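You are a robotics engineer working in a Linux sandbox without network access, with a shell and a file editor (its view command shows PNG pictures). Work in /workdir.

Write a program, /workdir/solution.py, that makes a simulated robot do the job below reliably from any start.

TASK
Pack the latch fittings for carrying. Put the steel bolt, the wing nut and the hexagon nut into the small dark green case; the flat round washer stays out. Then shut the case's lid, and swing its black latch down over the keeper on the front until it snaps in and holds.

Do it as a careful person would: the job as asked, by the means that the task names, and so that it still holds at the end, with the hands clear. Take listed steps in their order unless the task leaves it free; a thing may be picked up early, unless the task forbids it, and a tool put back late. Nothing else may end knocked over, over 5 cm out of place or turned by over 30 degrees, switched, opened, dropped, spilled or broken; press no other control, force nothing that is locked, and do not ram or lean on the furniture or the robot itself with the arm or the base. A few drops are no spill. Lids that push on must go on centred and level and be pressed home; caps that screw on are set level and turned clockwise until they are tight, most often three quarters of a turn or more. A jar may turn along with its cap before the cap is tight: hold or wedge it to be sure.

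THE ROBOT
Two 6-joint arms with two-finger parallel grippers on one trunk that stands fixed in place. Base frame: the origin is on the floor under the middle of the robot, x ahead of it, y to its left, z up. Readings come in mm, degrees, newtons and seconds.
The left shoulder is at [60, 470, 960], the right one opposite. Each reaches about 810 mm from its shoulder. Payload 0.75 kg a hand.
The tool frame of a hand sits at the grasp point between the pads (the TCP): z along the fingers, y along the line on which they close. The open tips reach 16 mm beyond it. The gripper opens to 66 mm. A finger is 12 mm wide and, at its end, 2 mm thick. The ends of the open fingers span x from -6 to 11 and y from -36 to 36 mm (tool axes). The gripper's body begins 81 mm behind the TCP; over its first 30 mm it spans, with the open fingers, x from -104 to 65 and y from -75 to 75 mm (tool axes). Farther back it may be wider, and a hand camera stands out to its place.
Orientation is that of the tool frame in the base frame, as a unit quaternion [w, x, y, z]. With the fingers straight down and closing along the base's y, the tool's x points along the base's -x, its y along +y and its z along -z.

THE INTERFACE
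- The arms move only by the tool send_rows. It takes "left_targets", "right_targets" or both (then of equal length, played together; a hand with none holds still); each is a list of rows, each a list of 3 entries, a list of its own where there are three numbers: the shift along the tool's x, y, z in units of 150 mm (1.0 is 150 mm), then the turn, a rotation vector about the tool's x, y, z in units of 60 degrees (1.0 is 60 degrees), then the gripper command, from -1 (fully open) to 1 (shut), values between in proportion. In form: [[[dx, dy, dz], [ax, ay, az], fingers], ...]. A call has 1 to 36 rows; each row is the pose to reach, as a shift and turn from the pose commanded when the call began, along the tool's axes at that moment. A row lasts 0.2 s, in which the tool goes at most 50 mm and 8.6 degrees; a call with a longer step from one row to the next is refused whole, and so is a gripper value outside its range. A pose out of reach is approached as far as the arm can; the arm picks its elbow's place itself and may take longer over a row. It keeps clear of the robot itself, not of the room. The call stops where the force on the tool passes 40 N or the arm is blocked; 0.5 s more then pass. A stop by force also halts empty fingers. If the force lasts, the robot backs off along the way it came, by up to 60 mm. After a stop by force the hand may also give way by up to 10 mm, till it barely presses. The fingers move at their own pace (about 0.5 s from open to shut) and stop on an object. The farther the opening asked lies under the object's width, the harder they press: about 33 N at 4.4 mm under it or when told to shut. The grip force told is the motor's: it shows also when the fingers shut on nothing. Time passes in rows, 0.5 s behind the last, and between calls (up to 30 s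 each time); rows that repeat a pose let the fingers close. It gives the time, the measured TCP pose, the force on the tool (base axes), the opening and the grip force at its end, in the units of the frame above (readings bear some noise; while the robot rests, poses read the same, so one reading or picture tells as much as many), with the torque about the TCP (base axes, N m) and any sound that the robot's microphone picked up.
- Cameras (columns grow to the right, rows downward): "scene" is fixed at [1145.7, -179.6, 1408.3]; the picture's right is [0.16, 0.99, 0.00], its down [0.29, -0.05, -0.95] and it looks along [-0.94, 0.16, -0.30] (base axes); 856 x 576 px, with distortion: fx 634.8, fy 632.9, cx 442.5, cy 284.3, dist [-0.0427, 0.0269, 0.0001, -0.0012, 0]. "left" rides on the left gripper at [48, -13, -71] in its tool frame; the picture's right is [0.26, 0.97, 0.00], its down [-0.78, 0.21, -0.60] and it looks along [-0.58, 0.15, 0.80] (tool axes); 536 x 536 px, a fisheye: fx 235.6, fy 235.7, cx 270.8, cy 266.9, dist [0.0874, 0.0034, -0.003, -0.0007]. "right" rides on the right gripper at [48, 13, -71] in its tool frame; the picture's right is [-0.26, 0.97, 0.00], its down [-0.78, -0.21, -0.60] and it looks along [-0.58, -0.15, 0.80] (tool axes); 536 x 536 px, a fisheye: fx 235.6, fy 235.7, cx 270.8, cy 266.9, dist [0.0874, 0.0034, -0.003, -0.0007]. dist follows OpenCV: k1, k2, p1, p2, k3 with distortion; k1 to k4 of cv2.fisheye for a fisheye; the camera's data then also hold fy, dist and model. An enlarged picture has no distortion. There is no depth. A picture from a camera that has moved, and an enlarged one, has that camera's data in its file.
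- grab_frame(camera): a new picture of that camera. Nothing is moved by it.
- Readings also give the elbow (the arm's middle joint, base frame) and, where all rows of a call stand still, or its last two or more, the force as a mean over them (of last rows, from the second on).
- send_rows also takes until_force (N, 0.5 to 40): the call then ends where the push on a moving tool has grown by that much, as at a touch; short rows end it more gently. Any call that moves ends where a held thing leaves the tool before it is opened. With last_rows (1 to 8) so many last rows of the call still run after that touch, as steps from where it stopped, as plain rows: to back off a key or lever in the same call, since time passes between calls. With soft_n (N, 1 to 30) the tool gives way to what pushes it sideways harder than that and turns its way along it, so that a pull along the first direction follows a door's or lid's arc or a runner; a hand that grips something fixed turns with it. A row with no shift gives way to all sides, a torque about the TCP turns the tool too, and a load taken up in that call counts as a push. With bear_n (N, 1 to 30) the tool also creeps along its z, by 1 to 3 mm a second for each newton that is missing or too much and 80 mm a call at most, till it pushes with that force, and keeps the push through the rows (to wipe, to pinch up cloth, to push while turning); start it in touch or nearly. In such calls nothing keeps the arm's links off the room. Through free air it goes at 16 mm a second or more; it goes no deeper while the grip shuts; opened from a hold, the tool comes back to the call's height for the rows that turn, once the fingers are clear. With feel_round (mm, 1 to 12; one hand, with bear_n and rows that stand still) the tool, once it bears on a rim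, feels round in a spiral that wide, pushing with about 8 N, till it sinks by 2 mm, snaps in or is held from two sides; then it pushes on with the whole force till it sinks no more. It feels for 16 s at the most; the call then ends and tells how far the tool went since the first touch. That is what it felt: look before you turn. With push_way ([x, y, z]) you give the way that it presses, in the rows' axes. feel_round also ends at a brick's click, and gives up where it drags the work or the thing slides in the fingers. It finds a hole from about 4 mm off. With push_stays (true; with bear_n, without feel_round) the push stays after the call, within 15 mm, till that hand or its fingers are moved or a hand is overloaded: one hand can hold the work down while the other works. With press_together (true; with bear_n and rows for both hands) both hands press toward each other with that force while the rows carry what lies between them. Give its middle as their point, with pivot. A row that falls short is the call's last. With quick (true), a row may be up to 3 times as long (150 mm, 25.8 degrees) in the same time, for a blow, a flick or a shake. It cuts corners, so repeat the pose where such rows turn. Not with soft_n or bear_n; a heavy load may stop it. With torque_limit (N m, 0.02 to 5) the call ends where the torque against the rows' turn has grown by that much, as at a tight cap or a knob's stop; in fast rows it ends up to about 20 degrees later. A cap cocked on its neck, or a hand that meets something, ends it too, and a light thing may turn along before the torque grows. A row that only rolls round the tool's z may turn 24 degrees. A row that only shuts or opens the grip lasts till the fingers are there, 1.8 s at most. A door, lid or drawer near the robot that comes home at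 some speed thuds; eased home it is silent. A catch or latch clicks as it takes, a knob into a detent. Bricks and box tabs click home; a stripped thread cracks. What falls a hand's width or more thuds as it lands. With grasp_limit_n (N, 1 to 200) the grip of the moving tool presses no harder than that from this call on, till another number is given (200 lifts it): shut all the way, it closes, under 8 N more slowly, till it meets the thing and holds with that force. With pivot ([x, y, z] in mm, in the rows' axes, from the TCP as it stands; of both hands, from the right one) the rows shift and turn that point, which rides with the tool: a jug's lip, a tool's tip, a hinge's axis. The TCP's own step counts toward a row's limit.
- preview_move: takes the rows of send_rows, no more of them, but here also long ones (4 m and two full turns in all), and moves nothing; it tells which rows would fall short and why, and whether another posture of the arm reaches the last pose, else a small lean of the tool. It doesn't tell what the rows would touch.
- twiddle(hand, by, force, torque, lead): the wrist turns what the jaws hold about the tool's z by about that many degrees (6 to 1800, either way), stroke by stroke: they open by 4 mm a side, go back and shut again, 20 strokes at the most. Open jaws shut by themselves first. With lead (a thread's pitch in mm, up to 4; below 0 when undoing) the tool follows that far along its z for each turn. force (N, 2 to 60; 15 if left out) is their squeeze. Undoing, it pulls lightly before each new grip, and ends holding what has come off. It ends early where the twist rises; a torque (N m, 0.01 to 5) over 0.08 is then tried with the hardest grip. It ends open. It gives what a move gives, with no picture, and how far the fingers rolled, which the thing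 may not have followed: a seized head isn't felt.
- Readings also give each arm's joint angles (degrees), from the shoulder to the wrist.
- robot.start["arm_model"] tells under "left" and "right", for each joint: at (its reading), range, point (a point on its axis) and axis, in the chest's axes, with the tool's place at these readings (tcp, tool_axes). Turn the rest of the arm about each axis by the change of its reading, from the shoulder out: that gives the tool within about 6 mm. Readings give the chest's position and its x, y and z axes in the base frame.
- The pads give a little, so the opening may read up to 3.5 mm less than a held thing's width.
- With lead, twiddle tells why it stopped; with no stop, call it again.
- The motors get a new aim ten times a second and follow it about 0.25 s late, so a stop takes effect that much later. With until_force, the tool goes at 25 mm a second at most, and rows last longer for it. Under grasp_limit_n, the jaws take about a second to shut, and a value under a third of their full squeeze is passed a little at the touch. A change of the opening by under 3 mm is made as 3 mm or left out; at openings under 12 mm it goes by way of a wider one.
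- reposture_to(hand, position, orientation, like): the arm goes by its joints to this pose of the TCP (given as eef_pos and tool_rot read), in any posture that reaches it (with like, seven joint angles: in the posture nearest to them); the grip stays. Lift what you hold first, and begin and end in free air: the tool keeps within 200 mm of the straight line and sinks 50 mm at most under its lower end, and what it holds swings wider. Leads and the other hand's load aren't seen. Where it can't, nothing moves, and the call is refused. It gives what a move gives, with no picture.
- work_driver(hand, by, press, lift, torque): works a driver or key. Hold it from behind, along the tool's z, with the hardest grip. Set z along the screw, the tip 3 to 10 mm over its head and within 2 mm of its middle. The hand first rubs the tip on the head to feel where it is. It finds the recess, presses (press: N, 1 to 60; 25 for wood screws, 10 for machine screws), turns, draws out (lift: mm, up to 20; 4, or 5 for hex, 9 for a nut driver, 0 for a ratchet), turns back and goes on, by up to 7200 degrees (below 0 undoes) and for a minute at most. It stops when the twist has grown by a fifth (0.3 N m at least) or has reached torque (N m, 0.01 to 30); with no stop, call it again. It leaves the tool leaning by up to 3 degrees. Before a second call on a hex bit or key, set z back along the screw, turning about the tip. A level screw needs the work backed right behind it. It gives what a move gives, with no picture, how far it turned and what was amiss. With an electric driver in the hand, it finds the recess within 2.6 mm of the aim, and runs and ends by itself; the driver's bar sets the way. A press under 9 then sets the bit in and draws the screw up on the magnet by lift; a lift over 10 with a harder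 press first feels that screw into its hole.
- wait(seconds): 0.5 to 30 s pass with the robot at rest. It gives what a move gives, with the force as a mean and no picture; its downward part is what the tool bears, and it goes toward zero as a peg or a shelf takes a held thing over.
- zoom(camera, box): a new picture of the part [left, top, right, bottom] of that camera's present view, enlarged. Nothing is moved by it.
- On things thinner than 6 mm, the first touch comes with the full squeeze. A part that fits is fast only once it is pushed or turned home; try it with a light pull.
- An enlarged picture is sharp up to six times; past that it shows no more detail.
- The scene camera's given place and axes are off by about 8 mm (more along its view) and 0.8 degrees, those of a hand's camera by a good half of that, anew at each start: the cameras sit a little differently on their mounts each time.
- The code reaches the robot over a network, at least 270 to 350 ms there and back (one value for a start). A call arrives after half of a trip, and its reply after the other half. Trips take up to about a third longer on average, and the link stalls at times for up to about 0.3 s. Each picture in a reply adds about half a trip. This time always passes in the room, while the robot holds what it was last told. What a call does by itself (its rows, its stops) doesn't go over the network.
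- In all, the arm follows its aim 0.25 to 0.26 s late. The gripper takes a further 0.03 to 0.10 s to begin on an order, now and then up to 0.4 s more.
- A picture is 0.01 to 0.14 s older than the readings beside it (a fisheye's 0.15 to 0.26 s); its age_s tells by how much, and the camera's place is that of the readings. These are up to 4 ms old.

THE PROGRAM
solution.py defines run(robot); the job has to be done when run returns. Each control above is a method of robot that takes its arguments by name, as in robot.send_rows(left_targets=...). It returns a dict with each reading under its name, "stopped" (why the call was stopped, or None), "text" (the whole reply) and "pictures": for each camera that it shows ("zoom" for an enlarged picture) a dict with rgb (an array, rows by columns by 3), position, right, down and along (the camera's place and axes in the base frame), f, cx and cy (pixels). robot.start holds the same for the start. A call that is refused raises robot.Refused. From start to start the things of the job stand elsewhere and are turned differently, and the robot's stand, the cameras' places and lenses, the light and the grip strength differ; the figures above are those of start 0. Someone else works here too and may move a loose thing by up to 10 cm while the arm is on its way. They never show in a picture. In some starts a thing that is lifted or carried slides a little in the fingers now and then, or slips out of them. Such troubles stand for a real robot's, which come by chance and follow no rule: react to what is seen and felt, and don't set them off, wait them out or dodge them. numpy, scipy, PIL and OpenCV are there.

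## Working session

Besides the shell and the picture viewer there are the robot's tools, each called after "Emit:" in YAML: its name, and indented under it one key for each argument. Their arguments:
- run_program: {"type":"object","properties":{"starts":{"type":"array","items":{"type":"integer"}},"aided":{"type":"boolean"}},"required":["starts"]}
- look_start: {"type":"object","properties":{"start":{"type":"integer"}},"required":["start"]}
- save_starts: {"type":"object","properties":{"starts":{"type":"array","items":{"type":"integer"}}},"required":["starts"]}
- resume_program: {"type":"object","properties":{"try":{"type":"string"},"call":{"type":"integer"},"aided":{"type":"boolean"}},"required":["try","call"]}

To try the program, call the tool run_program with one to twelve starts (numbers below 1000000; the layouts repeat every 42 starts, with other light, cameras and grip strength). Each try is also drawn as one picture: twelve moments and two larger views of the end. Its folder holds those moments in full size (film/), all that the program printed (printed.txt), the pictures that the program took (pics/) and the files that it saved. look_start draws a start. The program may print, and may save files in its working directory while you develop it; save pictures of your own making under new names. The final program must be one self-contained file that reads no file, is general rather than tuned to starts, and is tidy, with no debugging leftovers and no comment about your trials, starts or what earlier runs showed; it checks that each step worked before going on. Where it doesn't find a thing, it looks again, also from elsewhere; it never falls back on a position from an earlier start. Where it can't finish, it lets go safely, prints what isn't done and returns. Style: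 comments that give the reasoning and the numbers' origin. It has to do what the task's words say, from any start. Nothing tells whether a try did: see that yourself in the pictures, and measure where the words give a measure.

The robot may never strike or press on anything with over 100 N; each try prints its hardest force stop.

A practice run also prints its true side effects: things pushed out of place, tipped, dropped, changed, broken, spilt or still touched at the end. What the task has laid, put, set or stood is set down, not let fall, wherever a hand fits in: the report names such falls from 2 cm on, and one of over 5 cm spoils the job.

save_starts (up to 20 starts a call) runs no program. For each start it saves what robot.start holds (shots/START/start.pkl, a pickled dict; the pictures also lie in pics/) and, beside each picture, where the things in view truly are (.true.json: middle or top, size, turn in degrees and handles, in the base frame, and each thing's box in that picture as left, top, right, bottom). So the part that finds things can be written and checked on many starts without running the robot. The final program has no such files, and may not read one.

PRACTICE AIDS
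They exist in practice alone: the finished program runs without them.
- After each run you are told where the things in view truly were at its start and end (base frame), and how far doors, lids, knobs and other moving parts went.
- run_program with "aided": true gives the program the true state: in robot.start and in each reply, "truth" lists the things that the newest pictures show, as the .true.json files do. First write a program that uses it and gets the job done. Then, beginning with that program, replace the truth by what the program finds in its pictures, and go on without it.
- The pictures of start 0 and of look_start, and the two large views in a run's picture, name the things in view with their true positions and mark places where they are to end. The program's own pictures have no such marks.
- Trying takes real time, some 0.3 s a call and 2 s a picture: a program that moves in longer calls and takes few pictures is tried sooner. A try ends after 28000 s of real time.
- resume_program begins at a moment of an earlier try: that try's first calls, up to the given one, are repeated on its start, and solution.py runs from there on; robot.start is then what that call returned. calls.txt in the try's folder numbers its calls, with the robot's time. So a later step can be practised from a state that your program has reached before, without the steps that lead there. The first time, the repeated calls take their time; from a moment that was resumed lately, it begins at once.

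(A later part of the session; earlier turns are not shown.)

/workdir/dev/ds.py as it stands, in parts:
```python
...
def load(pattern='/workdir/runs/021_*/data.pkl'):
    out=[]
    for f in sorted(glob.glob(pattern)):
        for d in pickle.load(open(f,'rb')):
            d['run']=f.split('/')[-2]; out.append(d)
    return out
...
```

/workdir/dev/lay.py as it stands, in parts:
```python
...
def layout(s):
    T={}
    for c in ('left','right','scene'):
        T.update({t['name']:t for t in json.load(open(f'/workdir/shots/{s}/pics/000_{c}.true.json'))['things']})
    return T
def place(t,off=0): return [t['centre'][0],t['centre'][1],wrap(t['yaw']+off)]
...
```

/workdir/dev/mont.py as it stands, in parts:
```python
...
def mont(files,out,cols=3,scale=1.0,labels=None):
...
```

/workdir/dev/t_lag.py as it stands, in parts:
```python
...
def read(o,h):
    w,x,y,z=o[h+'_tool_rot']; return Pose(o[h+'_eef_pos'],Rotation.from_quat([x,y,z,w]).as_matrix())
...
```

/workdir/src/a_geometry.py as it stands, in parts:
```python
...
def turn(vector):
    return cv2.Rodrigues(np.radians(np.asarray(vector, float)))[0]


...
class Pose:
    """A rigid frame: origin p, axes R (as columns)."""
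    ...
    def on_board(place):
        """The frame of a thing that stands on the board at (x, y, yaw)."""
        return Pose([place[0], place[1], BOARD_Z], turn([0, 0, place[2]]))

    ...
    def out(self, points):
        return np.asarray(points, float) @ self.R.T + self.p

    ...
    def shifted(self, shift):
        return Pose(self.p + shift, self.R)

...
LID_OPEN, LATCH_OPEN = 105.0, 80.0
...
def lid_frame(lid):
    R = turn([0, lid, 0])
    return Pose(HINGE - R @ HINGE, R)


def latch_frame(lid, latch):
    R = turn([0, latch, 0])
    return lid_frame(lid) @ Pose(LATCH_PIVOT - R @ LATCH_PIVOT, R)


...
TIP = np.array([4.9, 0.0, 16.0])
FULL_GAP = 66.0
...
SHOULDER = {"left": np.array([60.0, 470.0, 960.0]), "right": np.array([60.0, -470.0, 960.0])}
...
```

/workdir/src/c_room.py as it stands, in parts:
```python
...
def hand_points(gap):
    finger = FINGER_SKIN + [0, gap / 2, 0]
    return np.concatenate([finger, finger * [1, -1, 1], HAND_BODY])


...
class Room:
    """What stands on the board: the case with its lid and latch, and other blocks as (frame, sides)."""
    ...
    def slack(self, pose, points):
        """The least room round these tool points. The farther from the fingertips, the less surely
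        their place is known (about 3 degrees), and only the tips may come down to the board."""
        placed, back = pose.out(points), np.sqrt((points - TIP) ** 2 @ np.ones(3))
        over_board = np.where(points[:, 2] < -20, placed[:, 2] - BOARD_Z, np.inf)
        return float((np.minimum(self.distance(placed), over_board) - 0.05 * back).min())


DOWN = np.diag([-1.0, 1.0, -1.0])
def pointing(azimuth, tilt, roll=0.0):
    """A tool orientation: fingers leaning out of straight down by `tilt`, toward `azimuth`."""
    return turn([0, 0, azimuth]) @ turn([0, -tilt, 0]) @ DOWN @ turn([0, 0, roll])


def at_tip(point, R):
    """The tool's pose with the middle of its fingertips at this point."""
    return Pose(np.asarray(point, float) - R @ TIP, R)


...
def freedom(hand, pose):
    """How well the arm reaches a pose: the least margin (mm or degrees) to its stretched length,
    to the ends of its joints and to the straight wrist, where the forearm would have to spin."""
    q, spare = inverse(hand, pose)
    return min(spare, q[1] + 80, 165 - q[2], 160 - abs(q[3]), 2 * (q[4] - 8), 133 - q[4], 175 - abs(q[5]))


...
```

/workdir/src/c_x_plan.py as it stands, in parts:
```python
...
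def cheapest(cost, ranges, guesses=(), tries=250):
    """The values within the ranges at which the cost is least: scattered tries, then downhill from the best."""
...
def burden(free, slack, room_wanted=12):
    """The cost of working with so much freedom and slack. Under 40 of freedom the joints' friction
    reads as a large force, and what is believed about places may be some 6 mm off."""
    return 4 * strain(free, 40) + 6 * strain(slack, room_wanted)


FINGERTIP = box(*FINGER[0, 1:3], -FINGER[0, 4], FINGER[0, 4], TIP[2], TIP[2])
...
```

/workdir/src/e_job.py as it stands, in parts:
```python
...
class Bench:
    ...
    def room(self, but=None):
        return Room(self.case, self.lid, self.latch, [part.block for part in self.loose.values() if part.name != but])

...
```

```bash
cd /workdir && cat runs/022_start0/notes.txt | cut -c1-220; ls runs/022_start0 runs/022_start0/pics | head -80; cat dev/lay.py dev/mont.py dev/t_hold.py dev/t_lid.py
```

```text
[2 p1] case right 100 (108, 164, 1, array([  1.9,  -3.9,   3. ,  -1.2,  -1.2,   0.5, -51.3,  67.1,   7.7]))
[4 p2] case right 0 (121, 181, 0, array([ 0.1, -0.3, -0. ,  0. , -0. , -0.3,  2.2, -0.5, -0.3]))
[5 p3] examine right [288.  -51.5] [('wing nut', 4.2, array([286.9, -55.3, 144.3]))]
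[6 p4] examine right [ 501.  -114.5] [('washer', 5.9, array([ 499.9, -109.6,   -0.8]))]
[7 p5] examine right [423.  -96.5] []
[8 p6] examine right [339. 130.] [('nut', 4.4, array([344.4, 151. ,  79.7]))]
[9 p7] examine right [346.5 263.5] []
[10 p8] examine right [349.5 298. ] []
[11 p9] examine right [ 655.5 -314. ] []
[13 p10] mount right [ 1.9 -1.  12.1  0.3 -0.5 -0.8] 145 182
[15 p11] mount right [ 4.1  2.6  4.8 -0.  -0.5  0.1] 172 182
[15 p11] case right 0 (262, 310, 3, array([ 1.8, -5.8, -0.1, -0.2,  0.2, -0.2,  9.9, -3.6, -2. ]))
[18 p12] case left 0 (337, 368, 0, array([-0.5,  3.5,  1.8,  0.3,  0.3,  0.5, -6.1, -0.3,  0.8]))
[19 p13] examine left [474.  323.5] [('nut', 4.4, array([471.3, 323.6,   9.5]))]
[20 p14] examine left [355.5 265. ] [('bolt', 6.9, array([357.1, 283.2,  89.8]))]
[22 p15] mount left [ 2.4  2.6  6.9 -0.5 -0.2  1. ] 151 182
[24 p16] mount left [ 4.8 -0.9 -0.9 -0.1 -0.2  0. ] 170 182
[24 p16] case left 0 (100, 114, 2, array([ 0.7, -4.3, -0.9,  0.8, -0.5, -0.1, -0.4,  2.1,  0.1]))
[24 p16] grasp bolt left 0.0 [-90.   0.   0.] 55 34
[26 p17] examine left [357.1 283.2] [('bolt', 6.5, array([359.6, 281.9,  90.8]))]
[26 p17]   error change [ 0.2 -0.2 -0.5  0.  -0.1  0. ]
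[28 p17]   touch 5 [-0.1  0.6 -2.2] 2.2
[29 p17] gripped bolt 8.3
[30 p17] placing 0.1 [47.9  6.9  3.6 99. ] [-3.2 17.5  0.5]
[32 p18]    TRUE bolt [360.0, 289.0, 930.0] -> [403.0, 81.0, 1021.0] 5.0 3
[32 p18] case left 0 (146, 171, 3, array([-3. , -2.5, -3. , -0.4, -0.8,  0.7,  1.1,  0.1,  0.2]))
[34 p18]   down [ 0.3 -0.8 -0.1] 8.3
[36 p18] packed bolt
[36 p18] grasp wing nut left 0.1 [-34.2 -14.    1.5] 42 12
[38 p19]    TRUE bolt [403.0, 81.0, 1021.0] -> [408.0, 85.0, 934.0] 5.0 0
[38 p19] examine left [286.9 -55.3] [('wing nut', 5.1, array([291.8, -54.4, 144.9]))]
[38 p19]   error change [-0.  -0.  -0.8  0.  -0.  -0. ]
[41 p19]   touch 5 [-0.1 -3.2 -1.1] 1.0
[42 p19] gripped wing nut 11.5
[43 p19] placing 0.3 [35.7  6.8  7.4  9.4] [  3.3 -15.   -1.8]
[45 p20]    TRUE wing nut [292.0, -53.0, 931.0] -> [406.0, 54.0, 1015.0] 3.0 19
[45 p20] case left 0 (145, 172, 0, array([ 0.1,  0.1,  0.3, -0.2,  0.1, -0. , -0. , -0. ,  0. ]))
[49 p20]   down [ 0.2  0.3 -1.4] 11.5
[51 p20] packed wing nut
[51 p20] grasp nut left 0.0 [-110.1    5.2   -0. ] 60 12
[53 p21]    TRUE wing nut [406.0, 54.0, 1015.0] -> [414.0, 54.0, 935.0] 4.0 0
[53 p21] examine left [471.3 323.6] [('nut', 4.1, array([471.4, 320.8,  11.7]))]
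[53 p21]   error change [ 0.1  0.1  0.3 -0.   0.1 -0. ]
[54 p21]   touch 5 [2.2 0.6 0.5] -0.3
[55 p21] gripped nut 15.4
[56 p21] placing 1.0 [40.8  6.7  6.6 -4.9] [ -0.8  -3.1 -61.2]
[58 p22]    TRUE nut [473.0, 324.0, 925.0] -> [403.0, 62.0, 1021.0] 5.0 2
[58 p22] case left 0 (155, 181, 0, array([-0.3,  0.2,  0. , -0. , -0.2,  0.1,  0. , -0. , -0. ]))
[65 p22]   down [0.6 0.  5.1] 15.2
[67 p22] packed nut
[69 p23]    TRUE wing nut [414.0, 54.0, 935.0] -> [414.0, 49.0, 935.0] -3.0 0
[69 p23]    TRUE nut [403.0, 62.0, 1021.0] -> [401.0, 63.0, 929.0] -15.0 0
[69 p23] case left 0 (125, 131, 1, array([-0.5,  1.4,  0. ,  0.2,  0.2,  0.2, -0.2, -0.2,  0.4]))
[70 p24] inside 0.24672732373010262 [('nut', 6.8, array([-5.4, -0.7,  0. ])), ('bolt', 6.1, array([-2.9, 20.4,  0. ])), ('nut', 4.2, array([-8. , 15.3,  0. ])), ('wing nut', 4.2, array([  5.6, -16.3,   0. ])), ('washer',
runs/022_start0:
calls.txt
film
film.png
fits.pkl
log.pkl
notes.txt
pics
printed.txt
solution.py

runs/022_start0/pics:
000_left.json
000_left.png
000_right.json
000_right.png
000_scene.json
000_scene.png
002_right.json
002_right.png
005_right.json
005_right.png
006_zoom.json
006_zoom.png
007_zoom.json
007_zoom.png
008_zoom.json
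008_zoom.png
009_zoom.json
009_zoom.png
011_zoom.json
011_zoom.png
012_zoom.json
012_zoom.png
013_zoom.json
013_zoom.png
016_right.json
016_right.png
019_right.json
019_right.png
023_left.json
023_left.png
024_zoom.json
024_zoom.png
025_zoom.json
025_zoom.png
028_left.json
028_left.png
030_left.json
030_left.png
033_zoom.json
033_zoom.png
041_left.json
041_left.png
049_zoom.json
049_zoom.png
059_left.json
059_left.png
069_zoom.json
069_zoom.png
076_left.json
076_left.png
089_left.json
089_left.png
090_zoom.json
090_zoom.png
import sys,pickle,glob,json
exec(''.join(open(f).read() for f in sorted(glob.glob('/workdir/src/*.py'))))
np.set_printoptions(linewidth=200,suppress=True,precision=1)
def layout(s):
    T={}
    for c in ('left','right','scene'):
        T.update({t['name']:t for t in json.load(open(f'/workdir/shots/{s}/pics/000_{c}.true.json'))['things']})
    return T
def place(t,off=0): return [t['centre'][0],t['centre'][1],wrap(t['yaw']+off)]
if __name__=='__main__':
    for s in range(42):
        T=layout(s); print(s,*[f"{n[:4]} {tuple(int(v) for v in place(T[n],90 if n=='small case' else 0))}" if n in T else n+' -' for n in ('small case','bolt','nut','wing nut','washer')])
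import sys,cv2,numpy as np
def mont(files,out,cols=3,scale=1.0,labels=None):
    ims=[]
    for i,f in enumerate(files):
        im=cv2.imread(f) if isinstance(f,str) else f
        im=cv2.resize(im,None,fx=scale,fy=scale,interpolation=cv2.INTER_AREA if scale<1 else cv2.INTER_CUBIC)
        if labels: cv2.putText(im,str(labels[i]),(5,20),0,0.6,(0,0,255),2)
        ims.append(im)
    h=max(i.shape[0] for i in ims);w=max(i.shape[1] for i in ims)
    rows=(len(ims)+cols-1)//cols
    M=np.zeros((rows*h,cols*w,3),np.uint8)
    for i,im in enumerate(ims):
        M[i//cols*h:i//cols*h+im.shape[0],i%cols*w:i%cols*w+im.shape[1]]=im
    cv2.imwrite(out,M)
exec(open('/workdir/dev/lay.py').read().split("if __name__")[0])
from scipy.spatial import cKDTree
pts=hand_points(0); body=pts[pts[:,2]<-20]
def options(case,P,Hn):
    sp=1 if P=='left' else -1
    room=Room(case,0,None); ps=[];hs=[]
    for az,t,roll in grid([0,15,30,45,60],[50,60,70,80],[0,90,-90,180]):
        pose=case@at_tip([-73,0,48],pointing(-sp*az,t,roll)); fr=min(freedom(P,pose),freedom(P,pose.shifted([20,0,0]))+10); sl=room.slack(pose,body)
        if fr>25 and sl>8 and (pose.p-200*pose.R[:,2])[2]-BOARD_Z>100: ps.append((fr,sl,(az,t,roll),pose))
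    for x,az,t,roll in grid([0,30],[30,45,60,75,90],[20,30,40,45],[0,90,-90]):
        pose=case@at_tip([x,0,103],pointing(sp*az,t,roll)); fr=freedom(Hn,pose); sl=room.slack(pose,body)
        if fr>25 and sl>3: hs.append((fr,sl,(x,az,t,roll),pose))
    out=[]
    for p in ps:
        tree=cKDTree(p[3].out(pts[::3]))
        for h in hs:
            d=tree.query(h[3].out(HAND_BODY[::4]))[0].min()
            out.append((min(p[0],h[0],d+10),round(p[0]),round(h[0]),round(d),round(p[1]),round(h[1]),p[2],h[2]))
    out.sort(key=lambda o:-o[0]); return out
for s in map(int,sys.argv[1:]):
    c=place(layout(s)['small case'],90); print(s,c)
    for P,Hn in (('left','right'),('right','left')):
        o=options(Pose.on_board(c),P,Hn)
        print('  push',P,o[0][1:] if o else None, 'roll0:',next((x[1:] for x in o if x[6][2]==0 and x[7][3]==0),None))
exec(open('/workdir/dev/lay.py').read().split("if __name__")[0])
def P(case,sg,a,y,inw,ob1):
    ob=np.interp(a,[0,105],[-15,ob1]); inward=np.interp(a,[0,105],[20,inw])
    z=np.array([0,-sg,0]); x=np.array([-1.,0,0]); R=turn([0,0,sg*inward])@turn([-sg*ob,0,0])@np.array([x,np.cross(z,x),z]).T
    return case@lid_frame(a)@at_tip(np.array([-93,0,85])-R[:,2]*y,R)
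def stop(case,sg,az=100,t=80,roll=-60):
    R=pointing(-sg*az,t,sg*roll); side=np.sign(R[0,1]); return case@Pose(np.array([68,sg*8,60])-R@(TIP+[0,side*33,0]),R)
for s in range(42):
    c=place(layout(s)['small case'],90); case=Pose.on_board(c); o=f'{s} {c}'
    for H,sg in (('left',1),('right',-1)):
        if sg*c[1]<-50: continue
        o+=f' {H} stop {freedom(H,stop(case,sg)):.0f} q6 {inverse(H,stop(case,sg))[0][5]:.0f} lid'
        for inw,ob1 in ((10,25),(25,25),(25,40),(35,45)):
            o+=f' {min(freedom(H,P(case,sg,a,y,inw,ob1)) for a,y in ((105,80),(105,0),(80,0),(60,0),(30,0),(0,0),(0,80))):.0f}'
    print(o)
case=Pose.on_board([0,0,0])
for inw,ob1 in ((10,25),(25,25),(25,40),(35,45)):
    print([round(Room(case,a,None).slack(P(case,1,a,0,inw,ob1),hand_points(36))) for a in (105,60,30,0,-4)],P(case,1,105,0,inw,ob1).R[:,2].round(2)*100,P(case,1,0,0,inw,ob1).R[:,2].round(2)*100)
```

View /workdir/runs/022_start0/film.png

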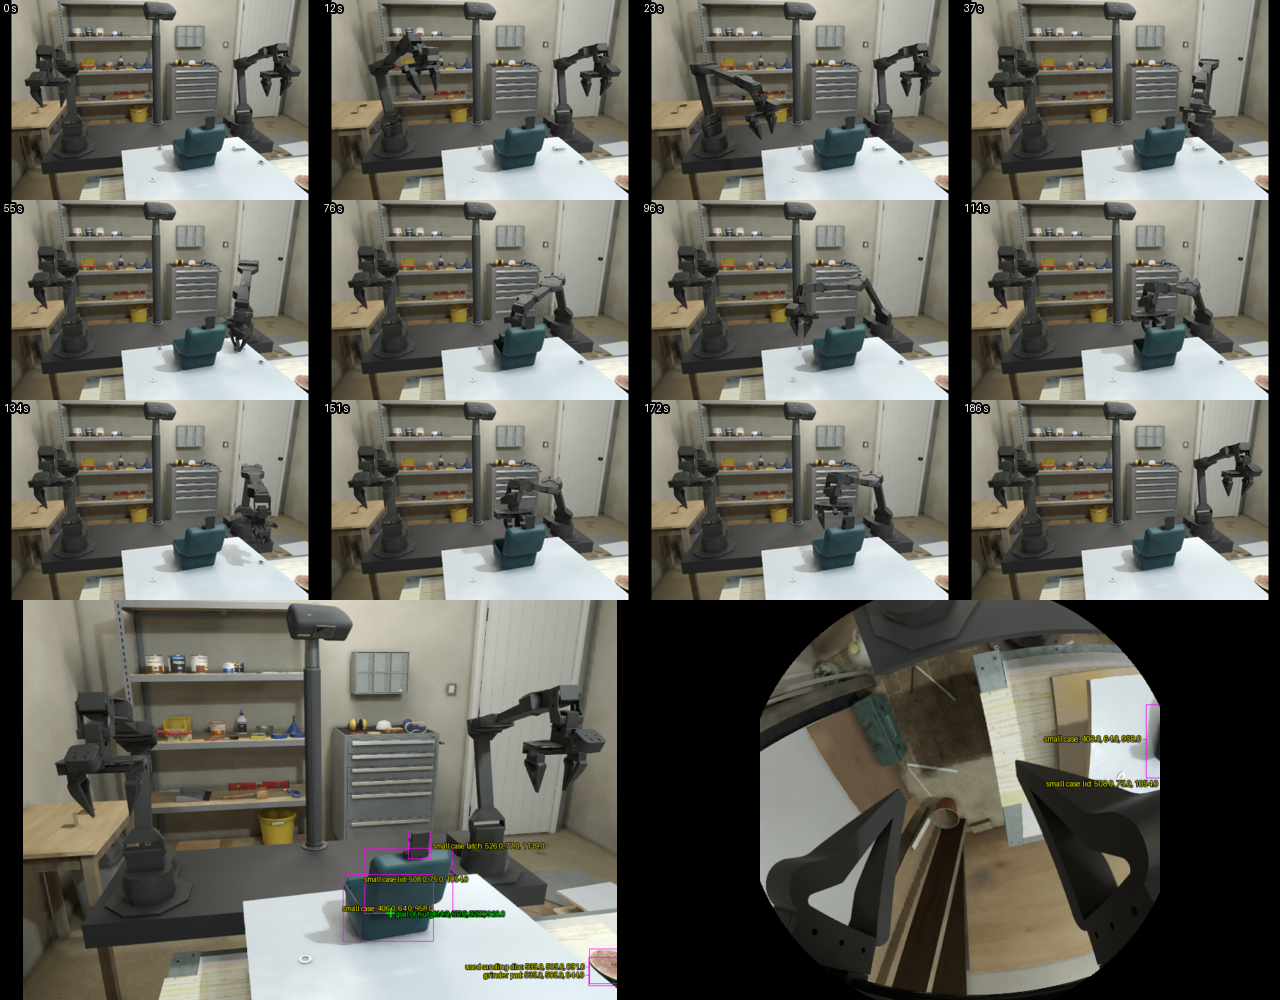

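```bash
cd /workdir && python -c "
import sys; sys.path.insert(0,'dev')
from mont import mont
d='runs/022_start0/pics/'
mont([d+f for f in ('005_right.png','009_zoom.png','011_zoom.png','090_zoom.png')],'/tmp/m.png',cols=2,scale=0.9)
"; python dev/lay.py
```

```text
0 smal (405, 66, 6) bolt (360, 289, 89) nut (473, 324, 71) wing (292, -53, 144) washer -
1 smal (475, 56, -8) bolt (405, 249, -127) nut (464, 229, 121) wing (516, -149, -177) washer -
2 smal (446, 53, 1) bolt (381, 296, 17) nut (617, 192, 163) wing (430, -155, -53) washer -
3 smal (472, -43, -1) bolt (421, 170, 46) nut (603, 152, 17) wing (524, -256, 85) wash (500, -210, -90)
4 smal (435, 0, 0) bolt (334, 219, 100) nut (557, 179, 141) wing (370, -228, -48) wash (500, -160, -90)
5 smal (435, 0, 0) bolt (312, 253, 85) nut (566, 186, 56) wing (348, -149, 19) wash (500, -160, -90)
6 smal (421, 49, -8) bolt (398, 203, 134) nut (340, 192, 52) wing (378, -183, -48) washer -
7 smal (401, 11, -5) bolt (463, 167, -129) nut (412, 243, -128) wing (510, -214, -72) washer -
8 smal (488, 61, -1) bolt (398, 199, 74) nut (394, 144, 71) wing (325, -173, 168) washer -
9 smal (342, 99, -4) bolt (326, 267, -37) nut (388, 219, -155) wing (381, -109, -75) washer -
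10 smal (351, -39, -5) bolt (321, 223, -148) nut (609, 142, -26) wing (475, -132, 150) wash (500, -210, -90)
11 smal (450, 68, -8) bolt (433, 245, -127) nut (423, 327, -90) wing (531, -142, -133) washer -
12 smal (428, -28, 2) bolt (363, 176, 63) nut (547, 132, -103) wing (536, -125, -83) washer -
13 smal (475, -212, -2) bolt (256, 72, 147) nut (352, 60, -42) wing (242, -279, 27) wash (450, -360, -90)
14 smal (458, 74, 0) bolt (419, 256, 81) nut (532, 271, -179) wing (355, -145, -136) washer -
15 smal (468, -6, 9) bolt (466, 230, 106) nut (414, 150, 25) wing (382, -240, -121) wash (500, -210, -90)
16 smal (359, 15, 6) bolt (337, 265, 176) nut (547, 170, -71) wing (479, -172, 30) washer -
17 smal (406, 60, 2) bolt (365, 275, -3) nut (495, 201, -74) wing (465, -86, 16) washer -
18 smal (451, 28, -1) bolt (463, 277, -71) nut (522, 283, 97) wing (408, -185, -64) washer -
19 smal (445, -76, 1) bolt (315, 202, 108) nut (617, 157, 174) wing (300, -170, -7) wash (500, -210, -90)
20 smal (451, -17, 2) bolt (391, 220, 55) nut (545, 120, -146) wing (315, -251, 131) wash (500, -210, -90)
21 smal (527, -88, -5) bolt (466, 53, -27) nut (582, 155, 106) wing (349, -224, 122) washer -
22 smal (456, -83, -4) bolt (541, 174, 42) nut (675, 222, -177) wing (639, -202, 122) washer -
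23 smal (410, 49, -2) bolt (306, 244, 66) nut (501, 167, 30) wing (501, -112, -122) wash (500, -160, -90)
24 smal (480, 56, -8) bolt (516, 244, -101) nut (575, 203, -160) wing (419, -138, -149) washer -
25 smal (379, -4, 8) bolt (292, 135, -6) nut (366, 163, 111) wing (351, -123, -36) wash (500, -210, -90)
26 smal (515, 81, 4) bolt (396, 312, -3) nut (340, 224, 166) wing (491, -59, 3) washer -
27 smal (435, 50, 0) bolt (423, 301, -179) nut (537, 186, -176) wing (431, -71, -143) washer -
28 smal (435, 50, 0) bolt (297, 103, 25) nut (436, 234, -50) wing (542, -131, -159) washer -
29 smal (435, 50, 0) bolt (304, 185, -115) nut (416, 267, -82) wing (431, -79, -47) washer -
30 smal (435, 50, 0) bolt (494, 170, 2) nut (576, 329, 158) wing (324, -83, -127) washer -
31 smal (375, 24, -5) bolt (303, 200, -147) nut (488, 116, 175) wing (360, -177, -85) washer -
32 smal (429, 144, 0) bolt (466, 311, 174) nut (545, 152, -140) wing (350, -129, -157) washer -
33 smal (486, 29, 2) bolt (407, 265, -115) nut (580, 217, -179) wing (358, 23, 12) washer -
34 smal (454, 0, -8) bolt (528, 230, 102) nut (544, 111, 122) wing (452, -195, 31) washer -
35 smal (435, 50, 0) bolt (388, 264, -88) nut (630, 212, -16) wing (529, -116, -77) washer -
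36 smal (487, 48, -4) bolt (336, 309, 178) nut (400, 323, -141) wing (310, -69, -93) washer -
37 smal (432, -35, 6) bolt (433, 181, -6) nut (600, 122, 176) wing (406, -279, 125) wash (500, -210, -90)
38 smal (492, 83, -9) bolt (326, 214, -55) nut (443, 307, 125) wing (324, -182, 8) washer -
39 smal (397, -68, 9) bolt (324, 105, -115) nut (559, 222, 167) wing (329, -265, -155) wash (500, -210, -90)
40 smal (447, 42, 4) bolt (398, 194, 82) nut (591, 232, 124) wing (495, -203, -98) washer -
41 smal (396, -57, 3) bolt (312, 235, -8) nut (334, 191, 128) wing (292, -98, -62) washer -
```

View /tmp/m.png

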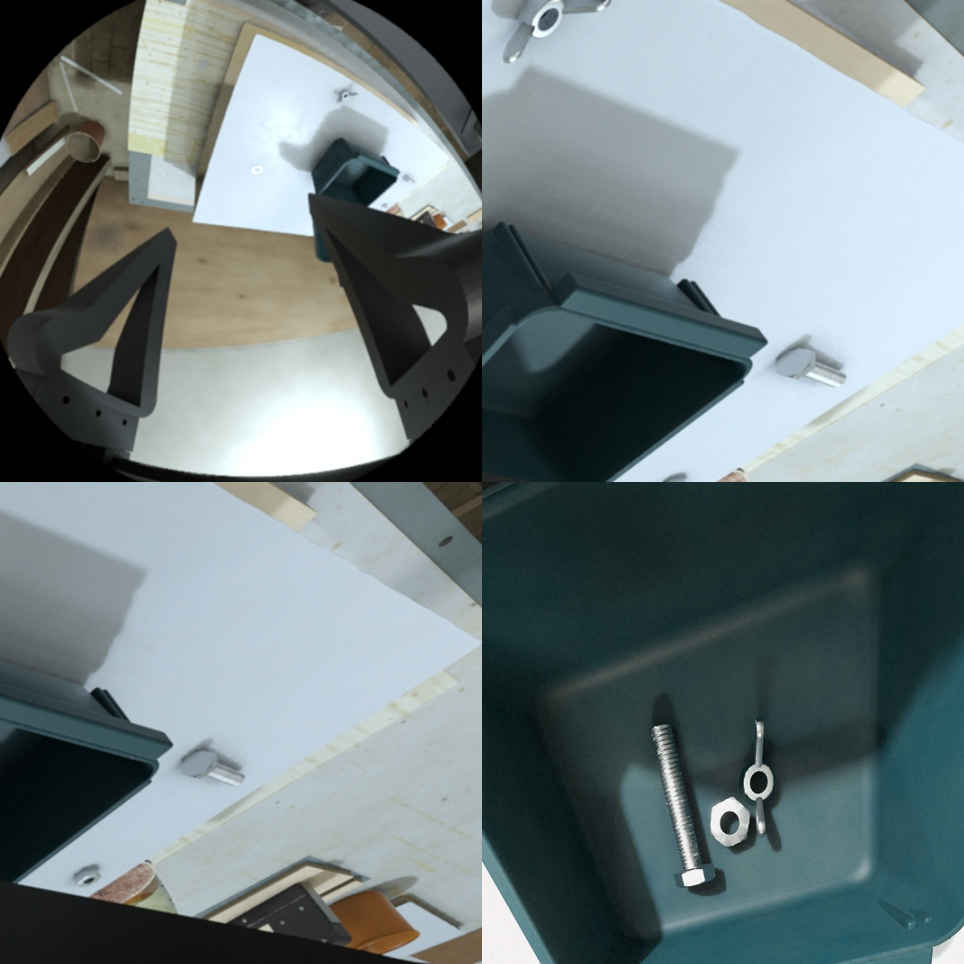

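```bash
cd /workdir && ls runs; cat runs/015_start23/printed.txt | cut -c1-200 | head -40; for d in runs/01[6-9]* runs/02[01]*; do echo $d; grep -l "lead1" $d/printed.txt; done; cat $(grep -l lead1 runs/*/printed.txt | tail -1) | cut -c1-220
```

```text
002_start1
005_start21
006_start13
006_start26
006_start38
007_start0
008_start17
008_start23
008_start4
009_start23
010_start19
010_start23
011_start19
011_start23
012_start13
012_start23
013_start101
013_start102
013_start103
013_start104
014_start101
014_start102
014_start103
015_start23
016_start23
017_start23
018_start23
019_start23
020_start23
021_start10
021_start13
021_start22
021_start25
021_start3
021_start32
021_start33
021_start8
022_start0
mount [-3.3 -5.2 -3.1 -0.1 -0.4  0.1] 0.9945054945054945
see right 359 419 [  1.7  -0.1  -0.2  -0.4  -1.3   0.6 -30.5  50.4  -4.5] [450.   0.   0.]
mount [ 3.7 -0.9 -2.6 -0.  -0.2  0.1] 1.0
see left 397 419 [-3.1 -0.2 18.1 -2.4 -2.4 -2.2 -6.4 -1.   1.5] [419.5  50.4  -4.5]
[18, 23, 29, 22, 12] [63, 64, 48, 30]
see left 187 285 [ 11.9  -1.7 -19.1   0.7   0.2   2.2   6.   -6.2  -0.5] [413.1  49.4  -3. ]
at [119.5  -0.9 230.2] lead [-0.  1.  6.] F [-15.   6.  -5.] case [410.0, 49.0, 958.0] yaw -92.0 tilt 0 lid 105.0 latch 80.0 [] 
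shut [-92.1   0.4  73.1] lead [-3.  0. -1.] F [ 2. -2.  7.] case [410.0, 49.0, 958.0] yaw -92.0 tilt 0 lid -0.0 latch 74.1 [] 
out [-122.3   72.3   93.6] lead [-2.  2.  8.] F [  9. -10.  -4.] case [410.0, 49.0, 958.0] yaw -92.0 tilt 0 lid -0.0 latch 70.2 [] 
see left 106 145 [-4.5  3.3 -2.   1.2  0.4  0.3 -0.9  0.1  0.4] [419.   43.2  -3.5]
backstop -10 108
see left 8 100 [10.8  2.5  5.7 -0.2 -0.1  0.4 -0.4  2.3 -0.2] [418.2  43.3  -3.1]
stop [108.1 -16.6  69.8] lead [-4.  0. 28.] F [ 27. -16.   4.] case [410.0, 49.0, 958.0] yaw -92.0 tilt 0 lid -0.0 latch 70.2 [] 
push 30 50
see right 167 237 [ 1.1  3.4 -1.3 -0.2 -0.1  0.5  1.   0.6  0.1] [418.2  43.3  -3.1]
above [-99.6   0.7 105.8] lead [ 0.  0. 29.] F [-2. -2. -8.] case [410.0, 49.0, 958.0] yaw -92.0 tilt 0 lid -0.0 latch 70.2 [] 
down [-79.4   0.2  50.5] lead [ 1. -1.  1.] F [-1. -2.  4.] case [412.0, 49.0, 958.0] yaw -92.0 tilt 0 lid -0.0 latch 5.7 [] 
push [-76.2  -1.3  49.9] lead [2. 1. 2.] F [-2. -4.  4.] case [415.0, 49.0, 958.0] yaw -92.0 tilt 0 lid 0.0 latch 5.7 [] 
push [-71.6  -2.7  46.9] lead [2. 2. 5.] F [ -6. -13.   1.] case [420.0, 49.0, 958.0] yaw -92.0 tilt 0 lid -0.0 latch 5.7 [] 
     stop [107.9 -16.9  69.9] lead [-4.  0. 27.] F [15. -9. -0.] case [420.0, 49.0, 958.0] yaw -92.0 tilt 0 lid -0.0 latch 5.7 [] 
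push [-68.2  -3.   46.4] lead [2. 2. 5.] F [ -7. -18.  -1.] case [424.0, 49.0, 958.0] yaw -92.0 tilt 0 lid -0.0 latch 5.7 [] 
push [-64.1  -3.2  46.4] lead [2. 2. 5.] F [ -6. -17.  -0.] case [428.0, 48.0, 958.0] yaw -92.0 tilt 0 lid -0.0 latch 5.7 [] 
     stop [107.5 -17.3  70.5] lead [-4.  1. 26.] F [ 23. -14.   2.] case [428.0, 48.0, 958.0] yaw -92.0 tilt 0 lid -0.0 latch 5.7 [] 
push [-60.2  -3.7  46.2] lead [2. 3. 6.] F [ -8. -18.  -2.] case [432.0, 48.0, 958.0] yaw -92.0 tilt 0 lid -0.0 latch 5.7 [] 
push [-58.5  -2.2  45.8] lead [4. 1. 6.] F [-10. -18.  -0.] case [433.0, 48.0, 958.0] yaw -92.0 tilt 0 lid -0.0 latch 5.5 [] 
     stop [109.6 -15.1  70.4] lead [-3.  2. 24.] F [11. -7. -1.] case [435.0, 49.0, 958.0] yaw -91.0 tilt 0 lid -0.0 latch 5.6 [] 
push [-55.2  -2.2  45. ] lead [5. 1. 7.] F [-10. -17.  -0.] case [436.0, 49.0, 958.0] yaw -90.0 tilt 0 lid -0.0 latch 5.4 [] 
push [-53.4  -0.9  45.1] lead [ 7. -0.  7.] F [-10. -17.  -1.] case [438.0, 50.0, 958.0] yaw -89.0 tilt 0 lid -0.0 latch 5.3 [] 
     stop [112.4 -15.5  73.3] lead [-7. -5.  4.] F [-19.  15.  -5.] case [440.0, 47.0, 959.0] yaw -89.0 tilt 1 lid -0.0 latch 5.4 [] 
push [-52.2   0.4  45.9] lead [10. -2.  6.] F [-10. -13.   0.] case [440.0, 47.0, 959.0] yaw -89.0 tilt 1 lid -0.0 latch 5.2 [] 
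push [-51.3   2.5  44.9] lead [13. -4.  7.] F [-13. -18.  -1.] case [440.0, 47.0, 959.0] yaw -89.0 tilt 1 lid -0.0 latch 5.0 [] 
     stop [113.  -14.7  72.3] lead [-13.  -6.  17.] F [ 31. -14.   7.] case [440.0, 47.0, 959.0] yaw -89.0 tilt 1 lid -0.0 latch 4.9 [] 
push [-51.4   5.4  44.6] lead [17. -7.  7.] F [-16. -18.   0.] case [440.0, 47.0, 959.0] yaw -89.0 tilt 1 lid -0.0 latch 4.7 [] 
push [-50.8   6.8  43.8] lead [20. -8.  8.] F [-19. -19.   1.] case [440.0, 47.0, 959.0] yaw -89.0 tilt 1 lid -0.0 latch 4.3 [] 
     stop [111.5 -13.5  72.6] lead [-16.  -8.  14.] F [ 33. -16.   6.] case [440.0, 45.0, 959.0] yaw -86.0 tilt 1 lid -0.0 latch 4.3 [] 
push [-48.2   7.2  43.3] lead [21. -9.  9.] F [-21. -22.  -1.] case [441.0, 46.0, 959.0] yaw -86.0 tilt 1 lid -0.0 latch 4.2 [] 
push [-47.4   8.   43.3] lead [ 25. -10.   9.] F [-22. -20.  -1.] case [441.0, 47.0, 959.0] yaw -86.0 tilt 1 lid -0.0 latch 4.1 [] 
     stop [113.9 -11.   72.2] lead [-22. -16.  -6.] F [30. -8. 14.] case [442.0, 47.0, 959.0] yaw -86.0 tilt 0 lid -0.0 latch 4.0 [] 
back [-125.6    0.2   43.5] lead [-2. -3. 23.] F [ 5. 20. -2.] case [425.0, 38.0, 958.0] yaw -88.0 tilt 0 lid -0.0 latch 5.8 [] 
free [99.9 -1.  47.6] lead [-1.  2. 16.] F [ 15. -11.   3.] case [425.0, 38.0, 958.0] yaw -88.0 tilt 0 lid -0.0 latch 5.8 [] 
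runs/016_start23
runs/017_start23
runs/018_start23
runs/019_start23
runs/019_start23/printed.txt
runs/020_start23
runs/020_start23/printed.txt
runs/021_start10
runs/021_start13
runs/021_start22
runs/021_start25
runs/021_start3
runs/021_start32
runs/021_start33
runs/021_start8
see right 105 112 [ 0.8 -2.2  4.  -2.4  0.5  1.  -4.2 -1.8 -0.1] [420.  45.  -3.]
see left 187 238 [ 6.4 -5.   8.3 -2.6 -3.   0.3  0.   0.2 -0.1] [415.8  43.2  -3.1]
see left 19 144 [ 3.9  1.1  3.7 -0.1  0.2 -0.2 -2.2  1.4 -0.2] [415.9  43.4  -3.2]
over P [-156.  -43.   93.] [ 2. 15. -1.] H [72.  6. 63.] [-21.  12.  -5.] [407.0, 49.0, 958.0] yaw -92.0 tilt 0 lid -0.0 latch 5.8 []
see right 84 91 [ 7.3  0.9 -2.2 -0.1  0.2  0.6  1.2  2.7  0.5] [415.9  43.4  -3.2]
before P [-79.   5.  46.] [ 4. 18. -2.] H [72.  6. 63.] [-18.   9.  -4.] [408.0, 49.0, 958.0] yaw -92.0 tilt 0 lid -0.0 latch 5.7 []
0.0 lead1 -0.1 -0.1 P [-77.   4.  45.] [-1. 11. -3.] H [71.  4. 62.] [-18.  12.  -5.] [411.0, 49.0, 958.0] yaw -92.0 tilt 0 lid -0.0 latch 5.6 []
4.0 lead1 -0.9 -0.6 P [-76.   2.  43.] [-2. 22. -2.] H [71.  3. 64.] [-14.  12.  -1.] [411.0, 48.0, 959.0] yaw -93.0 tilt 1 lid -0.0 latch 5.1 []
8.0 lead1 -1.5 -1.3 P [-75.  -0.  44.] [-4. 22. -3.] H [72.  2. 63.] [-10.  10.  -1.] [412.0, 47.0, 959.0] yaw -93.0 tilt 1 lid -0.0 latch 4.7 []
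12.0 lead1 -2.3 -2.0 P [-74.  -2.  44.] [-10.  18.  -4.] H [72.  2. 63.] [9. 4. 4.] [412.0, 47.0, 959.0] yaw -93.0 tilt 0 lid -0.0 latch 4.2 []
16.0 lead1 -3.0 -2.5 P [-74.  -3.  44.] [-14.  12.  -3.] H [72.  1. 62.] [-9. 14. -1.] [411.0, 44.0, 959.0] yaw -92.0 tilt 0 lid -0.0 latch 3.7 []
20.0 lead1 -3.4 -3.0 P [-72.  -6.  43.] [-16.  22.  -2.] H [71. -1. 62.] [ 2. 12.  2.] [411.0, 42.0, 958.0] yaw -91.0 tilt 0 lid -0.0 latch -0.0 ['heard: click']
```

```bash
cd /workdir && python - <<'E'
import pickle,glob
for d in sorted(glob.glob('runs/0*')):
    try: L=pickle.load(open(d+'/log.pkl','rb'))
    except Exception as e: continue
    seq=[]
    for i,(n,kw,o) in enumerate(L):
        T={t['name']:t for t in o.get('truth') or []}
        if 'small case lid' in T:
            v=(round(T['small case lid'].get('now',-9)),round(T.get('small case latch',{}).get('now',-9)))
            if not seq or seq[-1][1]!=v: seq.append((i,v))
    snd=[(i,o.get('heard')) for i,(n,kw,o) in enumerate(L) if o.get('heard')]
    if len(seq)>1 or snd: print(d,seq,snd)
E
```

```text
runs/009_start23 [(0, (105, 80)), (19, (102, 80)), (22, (105, 80))] []
runs/010_start19 [(0, (105, 80)), (16, (90, 80)), (17, (80, 80)), (18, (64, 80)), (21, (40, 80)), (22, (25, 80)), (23, (12, 80)), (24, (11, 80)), (26, (10, 80))] []
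runs/010_start23 [(0, (105, 80)), (16, (91, 80)), (17, (81, 80)), (18, (66, 80)), (21, (40, 80)), (22, (26, 80)), (23, (14, 80)), (26, (0, 79))] [(26, 'thud')]
runs/011_start19 [(0, (105, 80)), (20, (101, 80)), (21, (89, 80)), (22, (79, 80)), (23, (65, 80)), (26, (41, 80)), (27, (26, 80)), (28, (12, 80)), (29, (2, 80)), (30, (0, 80)), (52, (0, 75)), (53, (0, 60)), (54, (0, 43)), (55, (0, 26)), (56, (0, 14)), (57, (0, 6)), (58, (0, 5)), (59, (0, 6))] [(30, 'thud')]
runs/012_start13 [(0, (105, 80)), (17, (5, 80)), (18, (4, 80)), (20, (0, 74))] [(20, 'thud')]
runs/012_start23 [(0, (105, 80)), (17, (4, 80)), (18, (3, 80)), (20, (0, 78)), (34, (0, 63)), (35, (0, 48)), (36, (0, 34)), (37, (0, 6)), (44, (0, 5)), (55, (0, 4)), (60, (0, 6))] [(20, 'thud')]
runs/015_start23 [(0, (105, 80)), (16, (3, 80)), (17, (0, 74)), (18, (0, 70)), (32, (0, 6)), (43, (0, 5)), (50, (0, 4)), (57, (0, 6))] []
runs/017_start23 [(0, (0, 6)), (19, (0, 5)), (22, (0, 6))] []
runs/018_start23 [(0, (0, 6)), (22, (0, 5)), (27, (0, 4)), (30, (0, 6))] []
runs/019_start23 [(0, (0, 6)), (21, (0, 5)), (24, (0, 4)), (26, (0, 6))] []
runs/020_start23 [(0, (0, 6)), (22, (0, 5)), (24, (0, 4)), (26, (0, 0))] [(26, 'click')]
```

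```bash
cd /workdir && cat > src/c_y_close.py <<'E'


class LidSweep:
    """How a hand shuts the lid. The open latch stands out from the lid like a handle: the fingers come
    from the side, lie above and under it and ride with it, so that the lid can't fall."""
    OPENING = 42.0

    def __init__(self, hand, case):
        self.hand, self.side, self.case = hand, np.sign(SHOULDER[hand][1]), case
        self.points = hand_points(self.OPENING)
        self.rooms = {lid: Room(case, lid, None) for lid in (LID_OPEN, 70, 35, -4)}
        square = np.array([20.0, 10, -15, 15])
        self.cost = self.arrange(cheapest(self.arrange, [(10, 70), (0, 35), (-35, 0), (0, 38)], [square], tries=100))
        self.possible = self.free > 5 and self.slack > 3

    def pose(self, lid, back=0.0):
        """The tool's pose in the case's frame at an angle of the lid, `back` mm withdrawn."""
        toward_hinge, toward_top = (np.interp(lid, [0, LID_OPEN], pair) for pair in self.values.reshape(2, 2))
        R = turn([0, 0, self.side * toward_hinge]) @ turn([-self.side * (90 + toward_top), 0, 0]) @ DOWN
        return lid_frame(lid) @ at_tip([-93, 0, 84] + (6 - back) * R[:, 2], R)

    def arrange(self, values):
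        self.values = values
        ends = [self.case @ self.pose(lid, 60) for lid in (LID_OPEN, 0)]
        poses = {lid: self.case @ self.pose(lid) for lid in self.rooms}
        self.free = min(freedom(self.hand, pose) for pose in [*ends, *poses.values()])
        self.slack = min(self.rooms[lid].slack(pose, self.points) for lid, pose in poses.items())
        return burden(self.free, self.slack, 14) + 0.5 * np.sum((values / [70, 35, 45, 35]) ** 2)


class LatchPush:
    """How a hand's shut fingertips swing the latch down and press on it from the front."""

    def __init__(self, hand, case):
        self.hand, self.case, self.room = hand, case, Room(case, 0, None)
        self.points = hand_points(0)
        self.cost = self.arrange(cheapest(self.arrange, [(-60, 60), (45, 75), (-30, 30)], tries=100))
        self.possible = self.free > 5 and self.slack > 0

    def pose(self, latch, off=0.0):
        """The pose in the case's frame, `off` mm before the latch's face. The tips begin well up the
        latch, where they can't miss it, and end near its lower edge, where they have the most leverage."""
        frame = latch_frame(0, latch)
        lead = ((FINGERTIP - TIP) @ self.R.T @ frame.R[:, 0]).max()
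        return at_tip(frame.out([-71 - lead - off, 0, np.interp(latch, [0, LATCH_OPEN], [48, 57])]), self.R)

    def arrange(self, values):
        azimuth, tilt, roll = values
        self.R = pointing(azimuth, tilt, roll)
        poses = [self.case @ self.pose(latch, off) for latch, off in ((LATCH_OPEN, 25), (0, 0), (0, -35), (0, 45))]
        self.free = min(freedom(self.hand, pose) for pose in poses)
        self.slack = self.room.slack(poses[1], self.points)
        return burden(self.free, self.slack, 8) + (azimuth / 50) ** 2 + ((tilt - 62) / 25) ** 2 + (roll / 60) ** 2


class Backing:
    """How a hand backs the case, which is too light to stay put while its latch is pressed in. The hand
    comes from the side, wide open for the sake of reach, and lays its farther fingertip behind the back
    wall, under the hinge and in line with the latch."""

    def __init__(self, hand, case):
        self.hand, self.side, self.case, self.room = hand, np.sign(SHOULDER[hand][1]), case, Room(case, 0, 0)
        self.points = hand_points(FULL_GAP)
        self.cost = self.arrange(cheapest(self.arrange, [(-10, 45), (45, 92), (30, 110), (0, 30), (45, 64)], tries=200))
        self.possible = self.free > 5 and self.slack > 2

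    def pose(self, off, back=0.0):
        """The pose in the case's frame, `off` mm behind the wall and `back` mm withdrawn."""
        return self.touch.shifted([off, 0, 0] - back * self.touch.R[:, 2] * [0, 1, 1])

    def arrange(self, values):
        hook, tilt, roll, aside, height = values
        R = pointing(-self.side * (90 + hook), tilt, -self.side * roll)
        finger = np.sign(R[0, 1]) * FULL_GAP / 2
        lead = ((FINGERTIP - TIP) @ R[0]).max()
        self.touch = at_tip([64 + lead, self.side * aside, height] - finger * R[:, 1], R)
        self.free = min(freedom(self.hand, self.case @ self.pose(off, back)) for off, back in ((6, -10), (10, 60)))
        self.slack = self.room.slack(self.case @ self.pose(8), self.points)
        return burden(self.free, self.slack, 7) + (aside / 18) ** 2 + ((height - 52) / 14) ** 2
E
cat > dev/t_close.py <<'E'
exec(open('/workdir/dev/lay.py').read().split("if __name__")[0])
import time
for s in map(int,sys.argv[1:]):
    c=place(layout(s)['small case'],90); case=Pose.on_board(c); t=time.time(); o=f'{s} {np.round(c)}'
    for H in SHOULDER:
        if np.sign(SHOULDER[H][1])*c[1]<-50: continue
        O='left' if H=='right' else 'right'
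        l=LidSweep(H,case); b=Backing(H,case); p=LatchPush(O,case)
        bv=cheapest(b.arrange,[(-10, 45), (45, 92), (30, 110), (0, 30), (45, 64)], tries=200)
        o+=f'\n   {H} lid {l.cost:.1f} f{l.free:.0f} s{l.slack:.0f} {l.values.round()} | back {b.cost:.1f} f{b.free:.0f} s{b.slack:.0f} {bv.round()} | push {p.cost:.1f} f{p.free:.0f} s{p.slack:.0f} az{np.degrees(np.arctan2(p.R[1,2],p.R[0,2])):.0f} t{np.degrees(np.arccos(-p.R[2,2])):.0f}'
    print(o,f'{time.time()-t:.0f}s',flush=True)
E
python dev/t_close.py 0 1 3 4 8 9 10 13 21 22 24 26 32 33 34 36 38 39
```

```text
0 [405.  66.   6.]
   left lid 0.6 f29 s12 [ 14.   5. -23.   0.] | back 0.0 f41 s6 [32. 72. 68.  0. 52.] | push 0.0 f58 s12 az-0 t62 7s
1 [475.  56.  -8.]
   left lid 0.6 f38 s14 [ 15.   8. -17.  32.] | back 1.5 f27 s5 [ 8. 82. 47.  8. 63.] | push 0.1 f39 s12 az13 t64 8s
3 [472. -43.  -1.]
   left lid 2.0 f19 s12 [ 14.   5. -16.  38.] | back 2.8 f20 s5 [ 8. 86. 52. 16. 61.] | push 0.0 f63 s12 az-0 t62
   right lid 0.3 f38 s14 [ 15.   9. -17.  21.] | back 0.1 f39 s6 [12. 84. 62.  3. 53.] | push 0.0 f50 s12 az-0 t62 12s
4 [435.   0.   0.]
   left lid 0.3 f37 s13 [ 15.   9. -20.  16.] | back 0.1 f41 s6 [14. 84. 63.  2. 53.] | push 0.0 f57 s12 az-0 t62
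   right lid 0.3 f37 s13 [ 15.   9. -20.  16.] | back 0.1 f41 s6 [14. 84. 63.  2. 53.] | push 0.0 f58 s12 az-0 t62 11s
8 [488.  61.  -1.]
   left lid 0.4 f38 s14 [ 15.   8. -17.  27.] | back 0.5 f31 s6 [11. 83. 56.  5. 57.] | push 0.0 f40 s12 az6 t63 7s
9 [342.  99.  -4.]
   left lid 0.5 f31 s13 [ 13.   6. -35.   0.] | back 0.0 f40 s6 [24. 74. 66.  0. 53.] | push 0.1 f39 s11 az16 t64 8s
10 [351. -39.  -5.]
   left lid 0.5 f30 s12 [ 14.   5. -21.   0.] | back 0.0 f48 s6 [19. 79. 64.  0. 53.] | push 0.0 f46 s12 az-0 t62
   right lid 0.7 f27 s13 [ 31.   6. -22.   1.] | back 0.0 f40 s6 [39. 69. 70.  0. 53.] | push 0.0 f53 s12 az-0 t62 14s
13 [ 475. -212.   -2.]
   right lid 0.3 f35 s14 [ 14.   6. -28.   1.] | back 0.2 f35 s6 [13. 81. 63.  4. 53.] | push 1.9 f22 s8 az-46 t73 6s
21 [527. -88.  -5.]
   right lid 0.5 f37 s14 [ 15.   8. -17.  29.] | back 0.7 f32 s6 [10. 82. 52.  4. 60.] | push 0.1 f39 s12 az-12 t64 7s
22 [456. -83.  -4.]
   right lid 0.2 f37 s14 [ 15.   6. -24.   1.] | back 0.0 f41 s6 [22. 78. 64.  0. 53.] | push 0.0 f40 s12 az-3 t62 8s
24 [480.  56.  -8.]
   left lid 0.6 f37 s13 [ 15.   7. -17.  33.] | back 1.8 f23 s5 [ 8. 82. 49.  8. 62.] | push 0.1 f39 s12 az14 t64 7s
26 [515.  81.   4.]
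   left lid 0.4 f38 s14 [ 15.   8. -17.  27.] | back 0.4 f32 s6 [11. 83. 55.  4. 58.] | push 0.0 f39 s12 az9 t63 7s
32 [429. 144.   0.]
   left lid 0.3 f35 s14 [ 14.   7. -31.   0.] | back 0.1 f38 s6 [20. 72. 68.  1. 52.] | push 0.3 f38 s11 az25 t66 8s
33 [486.  29.   2.]
   left lid 0.5 f38 s13 [ 15.   8. -17.  28.] | back 0.4 f32 s6 [11. 84. 57.  6. 57.] | push 0.0 f62 s12 az-0 t62
   right lid 2.4 f15 s11 [ 14.   5. -16.  38.] | back 3.7 f15 s4 [ 6. 83. 47. 15. 63.] | push 0.0 f62 s12 az-0 t62 13s
34 [454.   0.  -8.]
   left lid 0.7 f36 s14 [ 15.   7. -17.  37.] | back 2.0 f27 s5 [ 7. 83. 49. 15. 62.] | push 0.0 f49 s12 az0 t62
   right lid 0.6 f28 s13 [ 37.   6. -20.   3.] | back 0.0 f44 s6 [18. 83. 63.  0. 53.] | push 0.0 f67 s12 az-0 t62 14s
36 [487.  48.  -4.]
   left lid 0.6 f37 s13 [ 15.   7. -17.  32.] | back 1.4 f26 s6 [ 9. 83. 51.  8. 60.] | push 0.0 f40 s12 az6 t63
   right lid 2.5 f14 s12 [ 14.   5. -16.  36.] | back 2.3 f24 s5 [ 7. 83. 49. 15. 62.] | push 0.0 f65 s12 az-0 t62 15s
38 [492.  83.  -9.]
   left lid 0.6 f38 s14 [ 15.   7. -17.  34.] | back 2.4 f21 s5 [ 7. 82. 49. 15. 62.] | push 0.2 f39 s11 az23 t66 7s
39 [397. -68.   9.]
   right lid 0.2 f36 s14 [ 15.   7. -26.   3.] | back 0.1 f39 s6 [19. 71. 68.  2. 53.] | push 0.1 f39 s11 az-15 t64 7s
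```

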